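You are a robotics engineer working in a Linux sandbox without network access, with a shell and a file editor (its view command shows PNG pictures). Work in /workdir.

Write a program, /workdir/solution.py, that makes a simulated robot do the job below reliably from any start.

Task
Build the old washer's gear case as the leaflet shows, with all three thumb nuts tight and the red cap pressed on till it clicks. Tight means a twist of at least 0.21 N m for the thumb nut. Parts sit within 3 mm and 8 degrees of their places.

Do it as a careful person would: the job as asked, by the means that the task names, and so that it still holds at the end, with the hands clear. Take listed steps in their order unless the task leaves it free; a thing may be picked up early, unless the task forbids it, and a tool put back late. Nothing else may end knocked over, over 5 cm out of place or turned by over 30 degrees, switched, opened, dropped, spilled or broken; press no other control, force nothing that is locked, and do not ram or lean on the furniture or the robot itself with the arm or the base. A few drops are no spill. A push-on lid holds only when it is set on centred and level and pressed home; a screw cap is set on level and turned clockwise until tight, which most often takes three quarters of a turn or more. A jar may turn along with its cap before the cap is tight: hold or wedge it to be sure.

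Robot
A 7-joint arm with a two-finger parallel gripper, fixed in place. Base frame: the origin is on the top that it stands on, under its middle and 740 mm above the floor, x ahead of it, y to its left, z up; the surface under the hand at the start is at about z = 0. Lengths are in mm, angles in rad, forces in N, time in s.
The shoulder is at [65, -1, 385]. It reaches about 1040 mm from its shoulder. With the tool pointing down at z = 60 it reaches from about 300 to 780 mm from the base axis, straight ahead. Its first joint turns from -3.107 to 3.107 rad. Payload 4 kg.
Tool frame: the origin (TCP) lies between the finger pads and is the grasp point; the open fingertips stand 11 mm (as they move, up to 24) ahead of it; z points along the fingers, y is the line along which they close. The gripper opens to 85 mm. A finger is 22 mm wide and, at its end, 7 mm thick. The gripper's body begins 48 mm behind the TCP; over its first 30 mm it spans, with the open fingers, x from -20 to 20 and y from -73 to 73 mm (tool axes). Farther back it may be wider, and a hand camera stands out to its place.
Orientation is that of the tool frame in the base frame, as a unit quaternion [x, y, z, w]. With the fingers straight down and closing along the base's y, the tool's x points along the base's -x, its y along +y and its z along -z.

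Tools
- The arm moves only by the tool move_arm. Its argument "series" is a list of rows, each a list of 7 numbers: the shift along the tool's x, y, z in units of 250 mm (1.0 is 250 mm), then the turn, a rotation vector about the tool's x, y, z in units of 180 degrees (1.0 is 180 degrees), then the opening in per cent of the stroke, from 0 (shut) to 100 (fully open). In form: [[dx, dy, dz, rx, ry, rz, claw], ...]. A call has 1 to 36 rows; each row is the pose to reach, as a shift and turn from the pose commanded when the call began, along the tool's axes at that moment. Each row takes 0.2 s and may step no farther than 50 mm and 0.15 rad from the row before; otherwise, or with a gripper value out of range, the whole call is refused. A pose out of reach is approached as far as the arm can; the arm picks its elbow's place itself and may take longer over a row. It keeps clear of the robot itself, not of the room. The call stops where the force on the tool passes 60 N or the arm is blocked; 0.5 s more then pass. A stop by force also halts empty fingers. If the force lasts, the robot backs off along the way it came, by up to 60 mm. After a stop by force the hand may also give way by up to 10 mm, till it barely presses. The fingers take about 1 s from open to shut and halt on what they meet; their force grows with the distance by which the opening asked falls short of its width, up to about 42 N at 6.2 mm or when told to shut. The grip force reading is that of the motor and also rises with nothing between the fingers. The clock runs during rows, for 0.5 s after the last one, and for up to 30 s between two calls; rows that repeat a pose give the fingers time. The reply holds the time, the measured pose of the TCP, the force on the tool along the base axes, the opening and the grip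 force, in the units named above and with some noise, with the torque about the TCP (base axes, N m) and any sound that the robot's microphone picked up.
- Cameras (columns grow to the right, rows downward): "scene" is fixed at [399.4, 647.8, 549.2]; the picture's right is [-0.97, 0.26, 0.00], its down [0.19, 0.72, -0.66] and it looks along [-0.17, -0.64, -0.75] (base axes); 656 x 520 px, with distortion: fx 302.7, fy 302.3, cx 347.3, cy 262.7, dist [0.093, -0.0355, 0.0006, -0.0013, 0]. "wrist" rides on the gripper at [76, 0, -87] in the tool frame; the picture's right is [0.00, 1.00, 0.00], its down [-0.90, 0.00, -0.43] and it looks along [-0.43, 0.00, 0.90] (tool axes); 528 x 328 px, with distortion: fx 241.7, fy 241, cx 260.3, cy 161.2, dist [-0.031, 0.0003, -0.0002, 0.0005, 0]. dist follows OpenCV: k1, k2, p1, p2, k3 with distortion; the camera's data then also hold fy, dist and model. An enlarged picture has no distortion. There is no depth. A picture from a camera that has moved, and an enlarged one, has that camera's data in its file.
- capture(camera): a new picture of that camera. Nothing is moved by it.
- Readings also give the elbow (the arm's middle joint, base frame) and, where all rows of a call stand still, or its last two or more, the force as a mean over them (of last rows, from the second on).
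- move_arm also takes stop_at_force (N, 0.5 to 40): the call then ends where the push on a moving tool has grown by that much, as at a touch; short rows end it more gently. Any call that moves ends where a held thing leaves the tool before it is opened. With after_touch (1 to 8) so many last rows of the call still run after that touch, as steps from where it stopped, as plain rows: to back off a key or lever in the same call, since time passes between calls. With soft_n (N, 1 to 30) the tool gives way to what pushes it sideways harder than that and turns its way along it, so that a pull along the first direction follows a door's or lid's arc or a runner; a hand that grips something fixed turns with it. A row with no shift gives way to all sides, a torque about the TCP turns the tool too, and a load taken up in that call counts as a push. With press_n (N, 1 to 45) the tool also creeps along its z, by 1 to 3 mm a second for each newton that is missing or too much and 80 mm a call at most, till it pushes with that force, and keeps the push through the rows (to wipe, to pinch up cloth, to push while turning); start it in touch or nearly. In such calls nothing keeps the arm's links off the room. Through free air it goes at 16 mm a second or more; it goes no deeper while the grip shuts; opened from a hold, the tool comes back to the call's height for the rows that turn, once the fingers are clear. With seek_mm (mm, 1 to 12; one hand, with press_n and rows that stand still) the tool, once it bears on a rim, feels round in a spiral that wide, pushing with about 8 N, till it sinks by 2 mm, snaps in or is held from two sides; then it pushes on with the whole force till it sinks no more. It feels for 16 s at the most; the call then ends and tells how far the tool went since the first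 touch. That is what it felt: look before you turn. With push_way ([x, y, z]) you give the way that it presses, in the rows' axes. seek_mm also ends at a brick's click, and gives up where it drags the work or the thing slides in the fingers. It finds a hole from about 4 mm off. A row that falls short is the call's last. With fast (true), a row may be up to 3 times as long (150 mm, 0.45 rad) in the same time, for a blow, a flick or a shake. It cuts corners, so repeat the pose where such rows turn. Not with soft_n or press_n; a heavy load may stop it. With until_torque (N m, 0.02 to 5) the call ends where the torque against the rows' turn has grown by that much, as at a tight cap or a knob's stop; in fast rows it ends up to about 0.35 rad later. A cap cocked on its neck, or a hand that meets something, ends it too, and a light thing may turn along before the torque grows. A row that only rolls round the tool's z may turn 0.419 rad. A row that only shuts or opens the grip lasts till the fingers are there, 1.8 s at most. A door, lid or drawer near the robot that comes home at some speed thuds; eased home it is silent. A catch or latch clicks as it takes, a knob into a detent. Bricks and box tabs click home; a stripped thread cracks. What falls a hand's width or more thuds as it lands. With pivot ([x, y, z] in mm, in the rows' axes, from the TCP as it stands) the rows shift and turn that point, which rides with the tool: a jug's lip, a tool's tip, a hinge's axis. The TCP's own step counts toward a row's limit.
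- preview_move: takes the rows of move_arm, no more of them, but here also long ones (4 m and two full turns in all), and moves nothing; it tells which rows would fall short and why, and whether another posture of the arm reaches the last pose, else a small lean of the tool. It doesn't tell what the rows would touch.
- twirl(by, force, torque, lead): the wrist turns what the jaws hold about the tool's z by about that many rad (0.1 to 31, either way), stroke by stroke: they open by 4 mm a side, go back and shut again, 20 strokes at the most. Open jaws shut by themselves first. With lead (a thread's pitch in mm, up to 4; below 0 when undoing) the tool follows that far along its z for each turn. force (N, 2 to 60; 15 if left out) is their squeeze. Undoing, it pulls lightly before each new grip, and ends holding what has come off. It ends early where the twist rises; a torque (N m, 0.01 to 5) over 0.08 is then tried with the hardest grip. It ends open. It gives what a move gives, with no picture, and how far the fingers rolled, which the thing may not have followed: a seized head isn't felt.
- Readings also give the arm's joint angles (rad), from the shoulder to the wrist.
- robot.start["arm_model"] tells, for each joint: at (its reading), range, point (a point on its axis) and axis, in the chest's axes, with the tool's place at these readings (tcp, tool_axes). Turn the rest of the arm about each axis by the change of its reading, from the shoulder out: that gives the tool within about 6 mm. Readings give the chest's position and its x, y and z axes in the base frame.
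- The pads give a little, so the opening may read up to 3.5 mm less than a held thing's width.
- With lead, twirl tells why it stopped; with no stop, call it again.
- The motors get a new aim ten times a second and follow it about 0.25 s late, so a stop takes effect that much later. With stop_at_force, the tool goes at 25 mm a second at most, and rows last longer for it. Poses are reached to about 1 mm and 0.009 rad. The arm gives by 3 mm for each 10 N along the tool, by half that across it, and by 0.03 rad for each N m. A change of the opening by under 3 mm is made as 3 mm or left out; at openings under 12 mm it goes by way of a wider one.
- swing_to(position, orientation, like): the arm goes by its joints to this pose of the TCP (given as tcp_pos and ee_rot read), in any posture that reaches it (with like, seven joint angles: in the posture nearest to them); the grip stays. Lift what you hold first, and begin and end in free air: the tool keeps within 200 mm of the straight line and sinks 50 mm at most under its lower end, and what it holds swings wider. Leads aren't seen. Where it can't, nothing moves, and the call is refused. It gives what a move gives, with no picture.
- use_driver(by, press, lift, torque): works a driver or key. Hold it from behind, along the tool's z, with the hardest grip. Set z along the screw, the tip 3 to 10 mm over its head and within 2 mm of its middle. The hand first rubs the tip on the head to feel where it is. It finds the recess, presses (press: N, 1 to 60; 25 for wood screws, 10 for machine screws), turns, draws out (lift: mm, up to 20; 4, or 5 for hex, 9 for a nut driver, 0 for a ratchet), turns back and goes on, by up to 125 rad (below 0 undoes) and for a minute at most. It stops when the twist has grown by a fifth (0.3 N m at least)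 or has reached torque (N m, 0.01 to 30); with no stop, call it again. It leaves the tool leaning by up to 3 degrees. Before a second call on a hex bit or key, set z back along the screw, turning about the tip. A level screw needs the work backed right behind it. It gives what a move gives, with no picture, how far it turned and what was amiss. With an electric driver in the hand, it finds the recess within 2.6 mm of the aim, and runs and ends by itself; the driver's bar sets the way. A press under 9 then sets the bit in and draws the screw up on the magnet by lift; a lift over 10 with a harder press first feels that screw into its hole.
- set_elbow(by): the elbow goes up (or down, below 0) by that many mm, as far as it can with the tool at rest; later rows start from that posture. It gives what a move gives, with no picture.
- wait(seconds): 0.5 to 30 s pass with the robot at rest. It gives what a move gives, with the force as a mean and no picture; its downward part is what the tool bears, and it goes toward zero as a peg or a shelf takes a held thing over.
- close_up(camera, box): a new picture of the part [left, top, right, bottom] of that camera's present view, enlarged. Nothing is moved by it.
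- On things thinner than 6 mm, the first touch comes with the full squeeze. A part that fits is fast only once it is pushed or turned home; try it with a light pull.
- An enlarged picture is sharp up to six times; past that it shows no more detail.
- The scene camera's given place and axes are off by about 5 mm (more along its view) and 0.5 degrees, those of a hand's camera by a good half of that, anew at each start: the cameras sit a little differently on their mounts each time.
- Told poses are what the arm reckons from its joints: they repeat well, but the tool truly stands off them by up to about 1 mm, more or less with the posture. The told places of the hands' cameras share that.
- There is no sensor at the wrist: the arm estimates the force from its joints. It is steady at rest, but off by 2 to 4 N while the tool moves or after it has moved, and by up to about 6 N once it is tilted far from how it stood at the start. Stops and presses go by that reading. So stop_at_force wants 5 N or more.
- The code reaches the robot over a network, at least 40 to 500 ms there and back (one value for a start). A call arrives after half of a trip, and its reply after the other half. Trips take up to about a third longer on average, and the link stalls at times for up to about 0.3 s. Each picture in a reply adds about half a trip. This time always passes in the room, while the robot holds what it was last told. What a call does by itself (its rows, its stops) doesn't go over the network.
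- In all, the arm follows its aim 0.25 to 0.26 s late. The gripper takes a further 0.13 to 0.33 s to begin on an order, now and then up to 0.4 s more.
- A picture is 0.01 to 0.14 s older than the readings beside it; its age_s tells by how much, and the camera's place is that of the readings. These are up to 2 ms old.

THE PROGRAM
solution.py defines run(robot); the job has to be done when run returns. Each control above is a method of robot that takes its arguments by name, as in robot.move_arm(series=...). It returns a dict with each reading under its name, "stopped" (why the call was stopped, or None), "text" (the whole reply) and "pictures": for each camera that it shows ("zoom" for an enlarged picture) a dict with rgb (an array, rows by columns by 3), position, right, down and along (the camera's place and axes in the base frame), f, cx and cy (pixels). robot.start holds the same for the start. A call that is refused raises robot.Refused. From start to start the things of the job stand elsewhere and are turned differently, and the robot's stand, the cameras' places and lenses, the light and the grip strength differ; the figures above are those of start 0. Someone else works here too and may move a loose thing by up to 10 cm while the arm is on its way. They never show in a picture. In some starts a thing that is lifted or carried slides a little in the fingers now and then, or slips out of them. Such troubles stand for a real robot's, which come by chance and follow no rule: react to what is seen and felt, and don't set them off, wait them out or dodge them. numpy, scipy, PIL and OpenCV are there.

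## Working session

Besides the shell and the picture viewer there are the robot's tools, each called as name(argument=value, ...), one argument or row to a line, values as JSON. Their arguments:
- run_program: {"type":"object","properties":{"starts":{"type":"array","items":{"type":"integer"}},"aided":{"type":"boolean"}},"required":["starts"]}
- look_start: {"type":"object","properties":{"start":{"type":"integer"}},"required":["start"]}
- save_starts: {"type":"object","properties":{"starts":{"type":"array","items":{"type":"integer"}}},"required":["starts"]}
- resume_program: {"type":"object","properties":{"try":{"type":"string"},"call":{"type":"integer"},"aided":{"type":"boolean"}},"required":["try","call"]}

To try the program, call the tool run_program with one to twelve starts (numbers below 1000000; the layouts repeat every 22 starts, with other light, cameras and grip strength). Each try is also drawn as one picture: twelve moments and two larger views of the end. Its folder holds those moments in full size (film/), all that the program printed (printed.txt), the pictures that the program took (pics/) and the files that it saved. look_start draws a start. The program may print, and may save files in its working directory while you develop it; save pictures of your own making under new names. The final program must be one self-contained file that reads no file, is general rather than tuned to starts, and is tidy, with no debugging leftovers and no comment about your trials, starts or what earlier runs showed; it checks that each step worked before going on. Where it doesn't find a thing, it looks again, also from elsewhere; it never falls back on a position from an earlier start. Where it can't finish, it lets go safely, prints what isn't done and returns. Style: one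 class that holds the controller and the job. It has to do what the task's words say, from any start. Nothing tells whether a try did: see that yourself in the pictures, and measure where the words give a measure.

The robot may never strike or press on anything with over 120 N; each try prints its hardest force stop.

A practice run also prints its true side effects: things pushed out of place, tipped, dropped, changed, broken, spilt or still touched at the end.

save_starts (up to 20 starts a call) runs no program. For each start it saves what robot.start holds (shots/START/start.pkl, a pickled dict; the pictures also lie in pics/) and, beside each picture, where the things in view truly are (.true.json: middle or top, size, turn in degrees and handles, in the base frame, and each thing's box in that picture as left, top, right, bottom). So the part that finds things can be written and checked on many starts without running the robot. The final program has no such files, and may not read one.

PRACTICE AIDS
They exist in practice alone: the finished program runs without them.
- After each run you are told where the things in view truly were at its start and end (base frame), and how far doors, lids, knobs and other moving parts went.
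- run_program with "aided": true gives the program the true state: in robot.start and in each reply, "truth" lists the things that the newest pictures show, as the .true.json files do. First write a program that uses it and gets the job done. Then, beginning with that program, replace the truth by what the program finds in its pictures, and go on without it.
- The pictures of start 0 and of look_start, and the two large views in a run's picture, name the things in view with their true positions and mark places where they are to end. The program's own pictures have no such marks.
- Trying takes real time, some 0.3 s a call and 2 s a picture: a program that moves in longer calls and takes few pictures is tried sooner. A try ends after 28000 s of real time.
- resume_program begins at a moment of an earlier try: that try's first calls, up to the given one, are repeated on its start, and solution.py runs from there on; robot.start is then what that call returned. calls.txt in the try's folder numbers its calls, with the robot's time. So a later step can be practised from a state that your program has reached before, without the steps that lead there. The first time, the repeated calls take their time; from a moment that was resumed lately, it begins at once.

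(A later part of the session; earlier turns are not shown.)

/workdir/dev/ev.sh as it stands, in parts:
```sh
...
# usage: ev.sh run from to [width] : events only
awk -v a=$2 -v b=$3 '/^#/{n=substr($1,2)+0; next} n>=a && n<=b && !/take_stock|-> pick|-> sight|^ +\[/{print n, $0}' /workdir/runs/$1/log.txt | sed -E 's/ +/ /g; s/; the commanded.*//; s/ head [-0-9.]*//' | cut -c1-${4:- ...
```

run_program(
  starts=[8800,8801,8802,8803,8804,8806,8807,8808,8809,8810,8812,8814],
)

```text
start 8800: the program ran to its end; ended at 521 s after 398 calls; force stops 0; side effects: none; picture: runs/027_start8800/film.png
truly, at the start (base frame, mm): thrust bearing middle [478.0, 472.0, 20.0], turned -180.0 degrees; thrust bearing middle [528.0, 472.0, 20.0], turned -180.0 degrees; flanged bush middle [485.0, 415.0, 26.0], turned -180.0 degrees; planet gear middle [215.0, 465.0, 21.0], turned -180.0 degrees; flanged bush middle [540.0, 415.0, 26.0], turned -180.0 degrees; planet gear middle [153.0, 465.0, 21.0], turned -180.0 degrees; flanged bush middle [595.0, 415.0, 26.0], turned -180.0 degrees; planet gear middle [91.0, 465.0, 21.0], turned -180.0 degrees; flanged bush middle [650.0, 415.0, 26.0], turned -180.0 degrees; planet gear middle [29.0, 465.0, 21.0], turned -180.0 degrees; sun gear shaft middle [485.0, 340.0, 51.0], turned -180.0 degrees; ring gear middle [615.0, 298.0, 27.0], turned -180.0 degrees; gear case cover middle [160.0, 303.0, 19.0], turned 180.0 degrees; shaft seal middle [25.0, 270.0, 20.0], turned -180.0 degrees; belt pulley middle [28.0, 345.0, 16.0], turned -180.0 degrees; thumb nut middle [585.0, 472.0, 16.0], turned -180.0 degrees
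truly, at the end (base frame, mm): thrust bearing middle [351.0, 345.0, 27.0], turned 172.0 degrees; thrust bearing middle [528.0, 472.0, 20.0], turned -180.0 degrees; flanged bush middle [382.0, 345.0, 40.0], turned 136.0 degrees; planet gear middle [382.0, 345.0, 45.0], turned 180.0 degrees; flanged bush middle [351.0, 376.0, 40.0], turned -179.0 degrees; planet gear middle [351.0, 376.0, 45.0], turned -180.0 degrees; flanged bush middle [319.0, 345.0, 40.0], turned -134.0 degrees; planet gear middle [319.0, 345.0, 45.0], turned 180.0 degrees; flanged bush middle [350.0, 313.0, 40.0], turned -158.0 degrees; planet gear middle [351.0, 313.0, 45.0], turned -158.0 degrees; sun gear shaft middle [350.0, 345.0, 75.0], turned 172.0 degrees; ring gear middle [615.0, 298.0, 27.0], turned -180.0 degrees; gear case cover middle [160.0, 303.0, 19.0], turned -180.0 degrees; shaft seal middle [25.0, 270.0, 20.0], turned -180.0 degrees; belt pulley middle [28.0, 345.0, 16.0], turned -180.0 degrees; thumb nut middle [585.0, 472.0, 16.0], turned 180.0 degrees
The gear case is built: the thumb nuts are tight and the cap has clicked.

start 8801: the program ran to its end; ended at 1140 s after 606 calls; force stops 0; side effects: none; picture: runs/027_start8801/film.png
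truly, at the start (base frame, mm): thrust bearing middle [478.0, 472.0, 20.0], turned -180.0 degrees; thrust bearing middle [528.0, 472.0, 20.0], turned -180.0 degrees; flanged bush middle [485.0, 415.0, 26.0], turned -180.0 degrees; planet gear middle [215.0, 465.0, 21.0], turned -180.0 degrees; flanged bush middle [540.0, 415.0, 26.0], turned -180.0 degrees; planet gear middle [153.0, 465.0, 21.0], turned -180.0 degrees; flanged bush middle [595.0, 415.0, 26.0], turned -180.0 degrees; planet gear middle [91.0, 465.0, 21.0], turned -180.0 degrees; flanged bush middle [650.0, 415.0, 26.0], turned -180.0 degrees; planet gear middle [29.0, 465.0, 21.0], turned -180.0 degrees; sun gear shaft middle [485.0, 340.0, 51.0], turned -180.0 degrees; ring gear middle [615.0, 298.0, 27.0], turned -180.0 degrees; gear case cover middle [160.0, 303.0, 19.0], turned 180.0 degrees; shaft seal middle [25.0, 270.0, 20.0], turned -180.0 degrees; belt pulley middle [28.0, 345.0, 16.0], turned -180.0 degrees; thumb nut middle [585.0, 472.0, 16.0], turned -180.0 degrees
truly, at the end (base frame, mm): thrust bearing middle [351.0, 347.0, 27.0], turned -180.0 degrees; thrust bearing middle [528.0, 472.0, 20.0], turned -180.0 degrees; flanged bush middle [382.0, 346.0, 40.0], turned 146.0 degrees; planet gear middle [382.0, 346.0, 45.0], turned 179.0 degrees; flanged bush middle [351.0, 378.0, 40.0], turned 171.0 degrees; planet gear middle [351.0, 378.0, 45.0], turned -178.0 degrees; flanged bush middle [319.0, 346.0, 40.0], turned -135.0 degrees; planet gear middle [319.0, 347.0, 45.0], turned -180.0 degrees; flanged bush middle [351.0, 315.0, 40.0], turned 35.0 degrees; planet gear middle [351.0, 314.0, 45.0], turned 170.0 degrees; sun gear shaft middle [351.0, 346.0, 75.0], turned -139.0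 degrees; ring gear middle [615.0, 298.0, 27.0], turned -180.0 degrees; gear case cover middle [160.0, 303.0, 19.0], turned -180.0 degrees; shaft seal middle [25.0, 270.0, 20.0], turned -180.0 degrees; belt pulley middle [28.0, 345.0, 16.0], turned -180.0 degrees; thumb nut middle [585.0, 472.0, 16.0], turned -180.0 degrees
bearing: stopped in row 1: the held thing left the tool; the commanded pose is now the measured one
bush: stopped in row 7: the held thing left the tool; the commanded pose is now the measured one
sun: it is no longer where it was
sun: stopped in row 2: the held thing left the tool; the commanded pose is now the measured one
sun: stopped in row 9: the held thing left the tool; the commanded pose is now the measured one
sun: it would not go on
sun: it was not seen in the hand
sun: it is no longer where it was
The gear case is built: the thumb nuts are tight and the cap has clicked.

start 8802: the program ran to its end; ended at 578 s after 449 calls; force stops 0; side effects: none; picture: runs/027_start8802/film.png
truly, at the start (base frame, mm): thrust bearing middle [478.0, 472.0, 20.0], turned -180.0 degrees; thrust bearing middle [528.0, 472.0, 20.0], turned -180.0 degrees; flanged bush middle [485.0, 415.0, 26.0], turned -180.0 degrees; planet gear middle [215.0, 465.0, 21.0], turned -180.0 degrees; flanged bush middle [540.0, 415.0, 26.0], turned -180.0 degrees; planet gear middle [153.0, 465.0, 21.0], turned -180.0 degrees; flanged bush middle [595.0, 415.0, 26.0], turned -180.0 degrees; planet gear middle [91.0, 465.0, 21.0], turned -180.0 degrees; flanged bush middle [650.0, 415.0, 26.0], turned -180.0 degrees; planet gear middle [29.0, 465.0, 21.0], turned -180.0 degrees; sun gear shaft middle [485.0, 340.0, 51.0], turned -180.0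 degrees; ring gear middle [615.0, 298.0, 27.0], turned -180.0 degrees; gear case cover middle [160.0, 303.0, 19.0], turned 180.0 degrees; shaft seal middle [25.0, 270.0, 20.0], turned -180.0 degrees; belt pulley middle [28.0, 345.0, 16.0], turned -180.0 degrees; thumb nut middle [585.0, 472.0, 16.0], turned -180.0 degrees
truly, at the end (base frame, mm): thrust bearing middle [351.0, 346.0, 27.0], turned 179.0 degrees; thrust bearing middle [528.0, 472.0, 20.0], turned -180.0 degrees; flanged bush middle [382.0, 346.0, 40.0], turned 134.0 degrees; planet gear middle [382.0, 346.0, 45.0], turned 179.0 degrees; flanged bush middle [350.0, 377.0, 40.0], turned -174.0 degrees; planet gear middle [350.0, 377.0, 45.0], turned -172.0 degrees; flanged bush middle [319.0, 345.0, 40.0], turned -137.0 degrees; planet gear middle [319.0, 345.0, 45.0], turned 176.0 degrees; flanged bush middle [351.0, 314.0, 40.0], turned -166.0 degrees; planet gear middle [351.0, 313.0, 45.0], turned -161.0 degrees; sun gear shaft middle [351.0, 345.0, 75.0], turned 170.0 degrees; ring gear middle [615.0, 298.0, 27.0], turned -180.0 degrees; gear case cover middle [160.0, 303.0, 19.0], turned -180.0 degrees; shaft seal middle [25.0, 270.0, 20.0], turned -180.0 degrees; belt pulley middle [28.0, 345.0, 16.0], turned -180.0 degrees; thumb nut middle [585.0, 472.0, 16.0], turned -180.0 degrees
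bearing: stopped in row 1: the held thing left the tool; the commanded pose is now the measured one
planet: it is no longer where it was
The gear case is built: the thumb nuts are tight and the cap has clicked.

start 8803: the program ran to its end; ended at 526 s after 409 calls; force stops 0; side effects: none; picture: runs/027_start8803/film.png
truly, at the start (base frame, mm): thrust bearing middle [478.0, 472.0, 20.0], turned -180.0 degrees; thrust bearing middle [528.0, 472.0, 20.0], turned -180.0 degrees; flanged bush middle [485.0, 415.0, 26.0], turned -180.0 degrees; planet gear middle [215.0, 465.0, 21.0], turned -180.0 degrees; flanged bush middle [540.0, 415.0, 26.0], turned -180.0 degrees; planet gear middle [153.0, 465.0, 21.0], turned -180.0 degrees; flanged bush middle [595.0, 415.0, 26.0], turned -180.0 degrees; planet gear middle [91.0, 465.0, 21.0], turned -180.0 degrees; flanged bush middle [650.0, 415.0, 26.0], turned -180.0 degrees; planet gear middle [29.0, 465.0, 21.0], turned -180.0 degrees; sun gear shaft middle [485.0, 340.0, 51.0], turned -180.0 degrees; ring gear middle [615.0, 298.0, 27.0], turned -180.0 degrees; gear case cover middle [160.0, 303.0, 19.0], turned 180.0 degrees; shaft seal middle [25.0, 270.0, 20.0], turned -180.0 degrees; belt pulley middle [28.0, 345.0, 16.0], turned -180.0 degrees; thumb nut middle [585.0, 472.0, 16.0], turned -180.0 degrees
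truly, at the end (base frame, mm): thrust bearing middle [350.0, 346.0, 27.0], turned 180.0 degrees; thrust bearing middle [528.0, 472.0, 20.0], turned -180.0 degrees; flanged bush middle [351.0, 377.0, 40.0], turned -178.0 degrees; planet gear middle [351.0, 377.0, 45.0], turned -179.0 degrees; flanged bush middle [319.0, 346.0, 40.0], turned -132.0 degrees; planet gear middle [319.0, 346.0, 45.0], turned 180.0 degrees; flanged bush middle [350.0, 314.0, 40.0], turned -179.0 degrees; planet gear middle [351.0, 314.0, 45.0], turned -169.0 degrees; flanged bush middle [382.0, 346.0, 40.0], turned 133.0 degrees; planet gear middle [382.0, 346.0, 45.0], turned 178.0 degrees; sun gear shaft middle [350.0, 345.0, 75.0], turned 180.0 degrees; ring gear middle [615.0, 298.0, 27.0], turned -180.0 degrees; gear case cover middle [160.0, 303.0, 19.0], turned -180.0 degrees; shaft seal middle [25.0, 270.0, 20.0], turned -180.0 degrees; belt pulley middle [28.0, 345.0, 16.0], turned -180.0 degrees; thumb nut middle [585.0, 472.0, 16.0], turned -180.0 degrees
The gear case is built: the thumb nuts are tight and the cap has clicked.

start 8804: the program ran to its end; ended at 639 s after 394 calls; force stops 0; side effects: none; picture: runs/027_start8804/film.png
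truly, at the start (base frame, mm): thrust bearing middle [478.0, 472.0, 20.0], turned -180.0 degrees; thrust bearing middle [528.0, 472.0, 20.0], turned -180.0 degrees; flanged bush middle [485.0, 415.0, 26.0], turned -180.0 degrees; planet gear middle [215.0, 465.0, 21.0], turned -180.0 degrees; flanged bush middle [540.0, 415.0, 26.0], turned -180.0 degrees; planet gear middle [153.0, 465.0, 21.0], turned -180.0 degrees; flanged bush middle [595.0, 415.0, 26.0], turned -180.0 degrees; planet gear middle [91.0, 465.0, 21.0], turned -180.0 degrees; flanged bush middle [650.0, 415.0, 26.0], turned -180.0 degrees; planet gear middle [29.0, 465.0, 21.0], turned -180.0 degrees; sun gear shaft middle [485.0, 340.0, 51.0], turned -180.0 degrees; ring gear middle [615.0, 298.0, 27.0], turned -180.0 degrees; gear case cover middle [160.0, 303.0, 19.0], turned 180.0 degrees; shaft seal middle [25.0, 270.0, 20.0], turned -180.0 degrees; belt pulley middle [28.0, 345.0, 16.0], turned -180.0 degrees; thumb nut middle [585.0, 472.0, 16.0], turned -180.0 degrees
truly, at the end (base frame, mm): thrust bearing middle [351.0, 346.0, 27.0], turned 180.0 degrees; thrust bearing middle [528.0, 472.0, 20.0], turned -180.0 degrees; flanged bush middle [382.0, 345.0, 40.0], turned 164.0 degrees; planet gear middle [382.0, 345.0, 45.0], turned -178.0 degrees; flanged bush middle [351.0, 377.0, 40.0], turned 180.0 degrees; planet gear middle [351.0, 377.0, 45.0], turned -179.0 degrees; flanged bush middle [319.0, 345.0, 40.0], turned -138.0 degrees; planet gear middle [319.0, 345.0, 45.0], turned 178.0 degrees; flanged bush middle [350.0, 313.0, 40.0], turned -179.0 degrees; planet gear middle [351.0, 313.0, 45.0], turned 168.0 degrees; sun gear shaft middle [350.0, 346.0, 75.0], turned 176.0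 degrees; ring gear middle [615.0, 298.0, 27.0], turned -180.0 degrees; gear case cover middle [160.0, 303.0, 19.0], turned -180.0 degrees; shaft seal middle [25.0, 270.0, 20.0], turned -180.0 degrees; belt pulley middle [28.0, 345.0, 16.0], turned -180.0 degrees; thumb nut middle [585.0, 472.0, 16.0], turned -180.0 degrees
bearing: stopped in row 2: the held thing left the tool; the commanded pose is now the measured one
bush: stopped in row 5: the held thing left the tool; the commanded pose is now the measured one
The gear case is built: the thumb nuts are tight and the cap has clicked.

start 8806: the program ran to its end; ended at 1725 s after 715 calls; force stops 0; side effects: none; picture: runs/027_start8806/film.png
truly, at the start (base frame, mm): thrust bearing middle [478.0, 472.0, 20.0], turned -180.0 degrees; thrust bearing middle [528.0, 472.0, 20.0], turned -180.0 degrees; flanged bush middle [485.0, 415.0, 26.0], turned -180.0 degrees; planet gear middle [215.0, 465.0, 21.0], turned -180.0 degrees; flanged bush middle [540.0, 415.0, 26.0], turned -180.0 degrees; planet gear middle [153.0, 465.0, 21.0], turned -180.0 degrees; flanged bush middle [595.0, 415.0, 26.0], turned -180.0 degrees; planet gear middle [91.0, 465.0, 21.0], turned -180.0 degrees; flanged bush middle [650.0, 415.0, 26.0], turned -180.0 degrees; planet gear middle [29.0, 465.0, 21.0], turned -180.0 degrees; sun gear shaft middle [485.0, 340.0, 51.0], turned -180.0 degrees; ring gear middle [615.0, 298.0, 27.0], turned -180.0 degrees; gear case cover middle [160.0, 303.0, 19.0], turned 180.0 degrees; shaft seal middle [25.0, 270.0, 20.0], turned -180.0 degrees; belt pulley middle [28.0, 345.0, 16.0], turned -180.0 degrees; thumb nut middle [585.0, 472.0, 16.0], turned -180.0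 degrees
truly, at the end (base frame, mm): thrust bearing middle [351.0, 346.0, 27.0], turned -180.0 degrees; thrust bearing middle [528.0, 472.0, 20.0], turned -180.0 degrees; flanged bush middle [382.0, 345.0, 40.0], turned 127.0 degrees; planet gear middle [382.0, 346.0, 45.0], turned 179.0 degrees; flanged bush middle [351.0, 377.0, 40.0], turned -178.0 degrees; planet gear middle [351.0, 377.0, 45.0], turned -179.0 degrees; flanged bush middle [319.0, 345.0, 40.0], turned -126.0 degrees; planet gear middle [318.0, 345.0, 45.0], turned -179.0 degrees; flanged bush middle [351.0, 313.0, 40.0], turned -172.0 degrees; planet gear middle [351.0, 313.0, 45.0], turned 166.0 degrees; sun gear shaft middle [350.0, 345.0, 75.0], turned 34.0 degrees; ring gear middle [615.0, 298.0, 27.0], turned -180.0 degrees; gear case cover middle [160.0, 303.0, 19.0], turned -180.0 degrees; shaft seal middle [25.0, 270.0, 20.0], turned -180.0 degrees; belt pulley middle [28.0, 345.0, 16.0], turned -180.0 degrees; thumb nut middle [585.0, 472.0, 16.0], turned -180.0 degrees
bearing: stopped in row 2: the held thing left the tool; the commanded pose is now the measured one
sun: it would not go on
sun: it would not go on
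sun: it is no longer where it was
sun: it is no longer where it was
sun: the fingers closed on nothing
sun: stopped in row 2: the held thing left the tool; the commanded pose is now the measured one
sun: it was not found
sun: the fingers closed on nothing
sun: stopped in row 2: the held thing left the tool; the commanded pose is now the measured one
sun: the place is out of reach
sun: the fingers closed on nothing
The gear case is built: the thumb nuts are tight and the cap has clicked.

start 8807: the program ran to its end; ended at 568 s after 405 calls; force stops 0; side effects: none; picture: runs/027_start8807/film.png
truly, at the start (base frame, mm): thrust bearing middle [478.0, 472.0, 20.0], turned -180.0 degrees; thrust bearing middle [528.0, 472.0, 20.0], turned -180.0 degrees; flanged bush middle [485.0, 415.0, 26.0], turned -180.0 degrees; planet gear middle [215.0, 465.0, 21.0], turned -180.0 degrees; flanged bush middle [540.0, 415.0, 26.0], turned -180.0 degrees; planet gear middle [153.0, 465.0, 21.0], turned -180.0 degrees; flanged bush middle [595.0, 415.0, 26.0], turned -180.0 degrees; planet gear middle [91.0, 465.0, 21.0], turned -180.0 degrees; flanged bush middle [650.0, 415.0, 26.0], turned -180.0 degrees; planet gear middle [29.0, 465.0, 21.0], turned -180.0 degrees; sun gear shaft middle [485.0, 340.0, 51.0], turned -180.0 degrees; ring gear middle [615.0, 298.0, 27.0], turned -180.0 degrees; gear case cover middle [160.0, 303.0, 19.0], turned 180.0 degrees; shaft seal middle [25.0, 270.0, 20.0], turned -180.0 degrees; belt pulley middle [28.0, 345.0, 16.0], turned -180.0 degrees; thumb nut middle [585.0, 472.0, 16.0], turned -180.0 degrees
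truly, at the end (base frame, mm): thrust bearing middle [351.0, 346.0, 27.0], turned 179.0 degrees; thrust bearing middle [528.0, 472.0, 20.0], turned -180.0 degrees; flanged bush middle [351.0, 377.0, 40.0], turned 179.0 degrees; planet gear middle [351.0, 377.0, 45.0], turned -177.0 degrees; flanged bush middle [319.0, 346.0, 40.0], turned -137.0 degrees; planet gear middle [319.0, 346.0, 45.0], turned 177.0 degrees; flanged bush middle [351.0, 314.0, 40.0], turned 180.0 degrees; planet gear middle [351.0, 314.0, 45.0], turned 180.0 degrees; flanged bush middle [382.0, 346.0, 40.0], turned 135.0 degrees; planet gear middle [382.0, 346.0, 45.0], turned 179.0 degrees; sun gear shaft middle [351.0, 346.0, 75.0], turned 176.0 degrees; ring gear middle [615.0, 298.0, 27.0], turned -180.0 degrees; gear case cover middle [160.0, 303.0, 19.0], turned -180.0 degrees; shaft seal middle [25.0, 270.0, 20.0], turned -180.0 degrees; belt pulley middle [28.0, 345.0, 16.0], turned -180.0 degrees; thumb nut middle [585.0, 472.0, 16.0], turned -180.0 degrees
bearing: stopped in row 1: the held thing left the tool; the commanded pose is now the measured one
The gear case is built: the thumb nuts are tight and the cap has clicked.

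start 8808: the program ran to its end; ended at 501 s after 383 calls; force stops 0; side effects: none; picture: runs/027_start8808/film.png
truly, at the start (base frame, mm): thrust bearing middle [478.0, 472.0, 20.0], turned -180.0 degrees; thrust bearing middle [528.0, 472.0, 20.0], turned -180.0 degrees; flanged bush middle [485.0, 415.0, 26.0], turned -180.0 degrees; planet gear middle [215.0, 465.0, 21.0], turned -180.0 degrees; flanged bush middle [540.0, 415.0, 26.0], turned -180.0 degrees; planet gear middle [153.0, 465.0, 21.0], turned -180.0 degrees; flanged bush middle [595.0, 415.0, 26.0], turned -180.0 degrees; planet gear middle [91.0, 465.0, 21.0], turned -180.0 degrees; flanged bush middle [650.0, 415.0, 26.0], turned -180.0 degrees; planet gear middle [29.0, 465.0, 21.0], turned -180.0 degrees; sun gear shaft middle [485.0, 340.0, 51.0], turned -180.0 degrees; ring gear middle [615.0, 298.0, 27.0], turned -180.0 degrees; gear case cover middle [160.0, 303.0, 19.0], turned 180.0 degrees; shaft seal middle [25.0, 270.0, 20.0], turned -180.0 degrees; belt pulley middle [28.0, 345.0, 16.0], turned -180.0 degrees; thumb nut middle [585.0, 472.0, 16.0], turned -180.0 degrees
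truly, at the end (base frame, mm): thrust bearing middle [350.0, 346.0, 27.0], turned -180.0 degrees; thrust bearing middle [528.0, 472.0, 20.0], turned -180.0 degrees; flanged bush middle [351.0, 377.0, 40.0], turned -179.0 degrees; planet gear middle [351.0, 377.0, 45.0], turned -179.0 degrees; flanged bush middle [319.0, 345.0, 40.0], turned -135.0 degrees; planet gear middle [318.0, 345.0, 45.0], turned -177.0 degrees; flanged bush middle [350.0, 314.0, 40.0], turned -177.0 degrees; planet gear middle [350.0, 313.0, 45.0], turned 171.0 degrees; flanged bush middle [382.0, 345.0, 40.0], turned 128.0 degrees; planet gear middle [382.0, 345.0, 45.0], turned 180.0 degrees; sun gear shaft middle [350.0, 346.0, 75.0], turned 176.0 degrees; ring gear middle [615.0, 298.0, 27.0], turned -180.0 degrees; gear case cover middle [160.0, 303.0, 19.0], turned -180.0 degrees; shaft seal middle [25.0, 270.0, 20.0], turned -180.0 degrees; belt pulley middle [28.0, 345.0, 16.0], turned -180.0 degrees; thumb nut middle [585.0, 472.0, 16.0], turned -180.0 degrees
bearing: stopped in row 1: the held thing left the tool; the commanded pose is now the measured one
The gear case is built: the thumb nuts are tight and the cap has clicked.

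start 8809: the simulator could not run this start; take another

start 8810: the program ran to its end; ended at 525 s after 408 calls; force stops 0; side effects: none; picture: runs/027_start8810/film.png
truly, at the start (base frame, mm): thrust bearing middle [478.0, 472.0, 20.0], turned -180.0 degrees; thrust bearing middle [528.0, 472.0, 20.0], turned -180.0 degrees; flanged bush middle [485.0, 415.0, 26.0], turned -180.0 degrees; planet gear middle [215.0, 465.0, 21.0], turned -180.0 degrees; flanged bush middle [540.0, 415.0, 26.0], turned -180.0 degrees; planet gear middle [153.0, 465.0, 21.0], turned -180.0 degrees; flanged bush middle [595.0, 415.0, 26.0], turned -180.0 degrees; planet gear middle [91.0, 465.0, 21.0], turned -180.0 degrees; flanged bush middle [650.0, 415.0, 26.0], turned -180.0 degrees; planet gear middle [29.0, 465.0, 21.0], turned -180.0 degrees; sun gear shaft middle [485.0, 340.0, 51.0], turned -180.0 degrees; ring gear middle [615.0, 298.0, 27.0], turned -180.0 degrees; gear case cover middle [160.0, 303.0, 19.0], turned 180.0 degrees; shaft seal middle [25.0, 270.0, 20.0], turned -180.0 degrees; belt pulley middle [28.0, 345.0, 16.0], turned -180.0 degrees; thumb nut middle [585.0, 472.0, 16.0], turned -180.0 degrees
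truly, at the end (base frame, mm): thrust bearing middle [350.0, 346.0, 27.0], turned 180.0 degrees; thrust bearing middle [528.0, 472.0, 20.0], turned -180.0 degrees; flanged bush middle [382.0, 346.0, 40.0], turned 136.0 degrees; planet gear middle [382.0, 345.0, 45.0], turned 179.0 degrees; flanged bush middle [350.0, 377.0, 40.0], turned -179.0 degrees; planet gear middle [351.0, 377.0, 45.0], turned 170.0 degrees; flanged bush middle [319.0, 346.0, 40.0], turned -135.0 degrees; planet gear middle [319.0, 346.0, 45.0], turned -178.0 degrees; flanged bush middle [350.0, 314.0, 40.0], turned 178.0 degrees; planet gear middle [351.0, 313.0, 45.0], turned -174.0 degrees; sun gear shaft middle [351.0, 345.0, 75.0], turned 176.0 degrees; ring gear middle [615.0, 298.0, 27.0], turned -180.0 degrees; gear case cover middle [160.0, 303.0, 19.0], turned -180.0 degrees; shaft seal middle [25.0, 270.0, 20.0], turned -180.0 degrees; belt pulley middle [28.0, 345.0, 16.0], turned -180.0 degrees; thumb nut middle [585.0, 472.0, 16.0], turned -180.0 degrees
bush: the fingers closed on nothing
The gear case is built: the thumb nuts are tight and the cap has clicked.

start 8812: the program ran to its end; ended at 574 s after 397 calls; force stops 0; side effects: none; picture: runs/027_start8812/film.png
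truly, at the start (base frame, mm): thrust bearing middle [478.0, 472.0, 20.0], turned -180.0 degrees; thrust bearing middle [528.0, 472.0, 20.0], turned -180.0 degrees; flanged bush middle [485.0, 415.0, 26.0], turned -180.0 degrees; planet gear middle [215.0, 465.0, 21.0], turned -180.0 degrees; flanged bush middle [540.0, 415.0, 26.0], turned -180.0 degrees; planet gear middle [153.0, 465.0, 21.0], turned -180.0 degrees; flanged bush middle [595.0, 415.0, 26.0], turned -180.0 degrees; planet gear middle [91.0, 465.0, 21.0], turned -180.0 degrees; flanged bush middle [650.0, 415.0, 26.0], turned -180.0 degrees; planet gear middle [29.0, 465.0, 21.0], turned -180.0 degrees; sun gear shaft middle [485.0, 340.0, 51.0], turned -180.0 degrees; ring gear middle [615.0, 298.0, 27.0], turned -180.0 degrees; gear case cover middle [160.0, 303.0, 19.0], turned 180.0 degrees; shaft seal middle [25.0, 270.0, 20.0], turned -180.0 degrees; belt pulley middle [28.0, 345.0, 16.0], turned -180.0 degrees; thumb nut middle [585.0, 472.0, 16.0], turned -180.0 degrees
truly, at the end (base frame, mm): thrust bearing middle [350.0, 346.0, 27.0], turned -180.0 degrees; thrust bearing middle [528.0, 472.0, 20.0], turned -180.0 degrees; flanged bush middle [382.0, 345.0, 40.0], turned 145.0 degrees; planet gear middle [382.0, 345.0, 45.0], turned 179.0 degrees; flanged bush middle [350.0, 377.0, 40.0], turned -180.0 degrees; planet gear middle [350.0, 377.0, 45.0], turned -179.0 degrees; flanged bush middle [318.0, 345.0, 40.0], turned -126.0 degrees; planet gear middle [318.0, 345.0, 45.0], turned -179.0 degrees; flanged bush middle [350.0, 314.0, 40.0], turned -166.0 degrees; planet gear middle [350.0, 314.0, 45.0], turned 179.0 degrees; sun gear shaft middle [350.0, 345.0, 75.0], turned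 -170.0 degrees; ring gear middle [615.0, 298.0, 27.0], turned -180.0 degrees; gear case cover middle [160.0, 303.0, 19.0], turned -180.0 degrees; shaft seal middle [25.0, 270.0, 20.0], turned -180.0 degrees; belt pulley middle [28.0, 345.0, 16.0], turned -180.0 degrees; thumb nut middle [585.0, 472.0, 16.0], turned -180.0 degrees
sun: it is no longer where it was
The gear case is built: the thumb nuts are tight and the cap has clicked.

start 8814: the program ran to its end; ended at 847 s after 631 calls; force stops 0; side effects: none; picture: runs/027_start8814/film.png
truly, at the start (base frame, mm): thrust bearing middle [478.0, 472.0, 20.0], turned -180.0 degrees; thrust bearing middle [528.0, 472.0, 20.0], turned -180.0 degrees; flanged bush middle [485.0, 415.0, 26.0], turned -180.0 degrees; planet gear middle [215.0, 465.0, 21.0], turned -180.0 degrees; flanged bush middle [540.0, 415.0, 26.0], turned -180.0 degrees; planet gear middle [153.0, 465.0, 21.0], turned -180.0 degrees; flanged bush middle [595.0, 415.0, 26.0], turned -180.0 degrees; planet gear middle [91.0, 465.0, 21.0], turned -180.0 degrees; flanged bush middle [650.0, 415.0, 26.0], turned -180.0 degrees; planet gear middle [29.0, 465.0, 21.0], turned -180.0 degrees; sun gear shaft middle [485.0, 340.0, 51.0], turned -180.0 degrees; ring gear middle [615.0, 298.0, 27.0], turned -180.0 degrees; gear case cover middle [160.0, 303.0, 19.0], turned 180.0 degrees; shaft seal middle [25.0, 270.0, 20.0], turned -180.0 degrees; belt pulley middle [28.0, 345.0, 16.0], turned -180.0 degrees; thumb nut middle [585.0, 472.0, 16.0], turned -180.0 degrees
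truly, at the end (base frame, mm): thrust bearing middle [351.0, 345.0, 27.0], turned 180.0 degrees; thrust bearing middle [528.0, 472.0, 20.0], turned -180.0 degrees; flanged bush middle [351.0, 377.0, 40.0], turned 180.0 degrees; planet gear middle [351.0, 377.0, 45.0], turned -179.0 degrees; flanged bush middle [319.0, 345.0, 40.0], turned -124.0 degrees; planet gear middle [319.0, 345.0, 45.0], turned 179.0 degrees; flanged bush middle [351.0, 313.0, 40.0], turned 165.0 degrees; planet gear middle [351.0, 313.0, 45.0], turned 166.0 degrees; flanged bush middle [382.0, 345.0, 40.0], turned 134.0 degrees; planet gear middle [382.0, 345.0, 45.0], turned 178.0 degrees; sun gear shaft middle [351.0, 345.0, 75.0], turned 145.0 degrees; ring gear middle [615.0, 298.0, 27.0], turned -180.0 degrees; gear case cover middle [160.0, 303.0, 19.0], turned -180.0 degrees; shaft seal middle [25.0, 270.0, 20.0], turned -180.0 degrees; belt pulley middle [28.0, 345.0, 16.0], turned -180.0 degrees; thumb nut middle [585.0, 472.0, 16.0], turned -180.0 degrees
bearing: stopped in row 1: the held thing left the tool; the commanded pose is now the measured one
sun: it would not go on
sun: it would not go on
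sun: it would not go on
sun: it would not go on
The gear case is built: the thumb nuts are tight and the cap has clicked.
```

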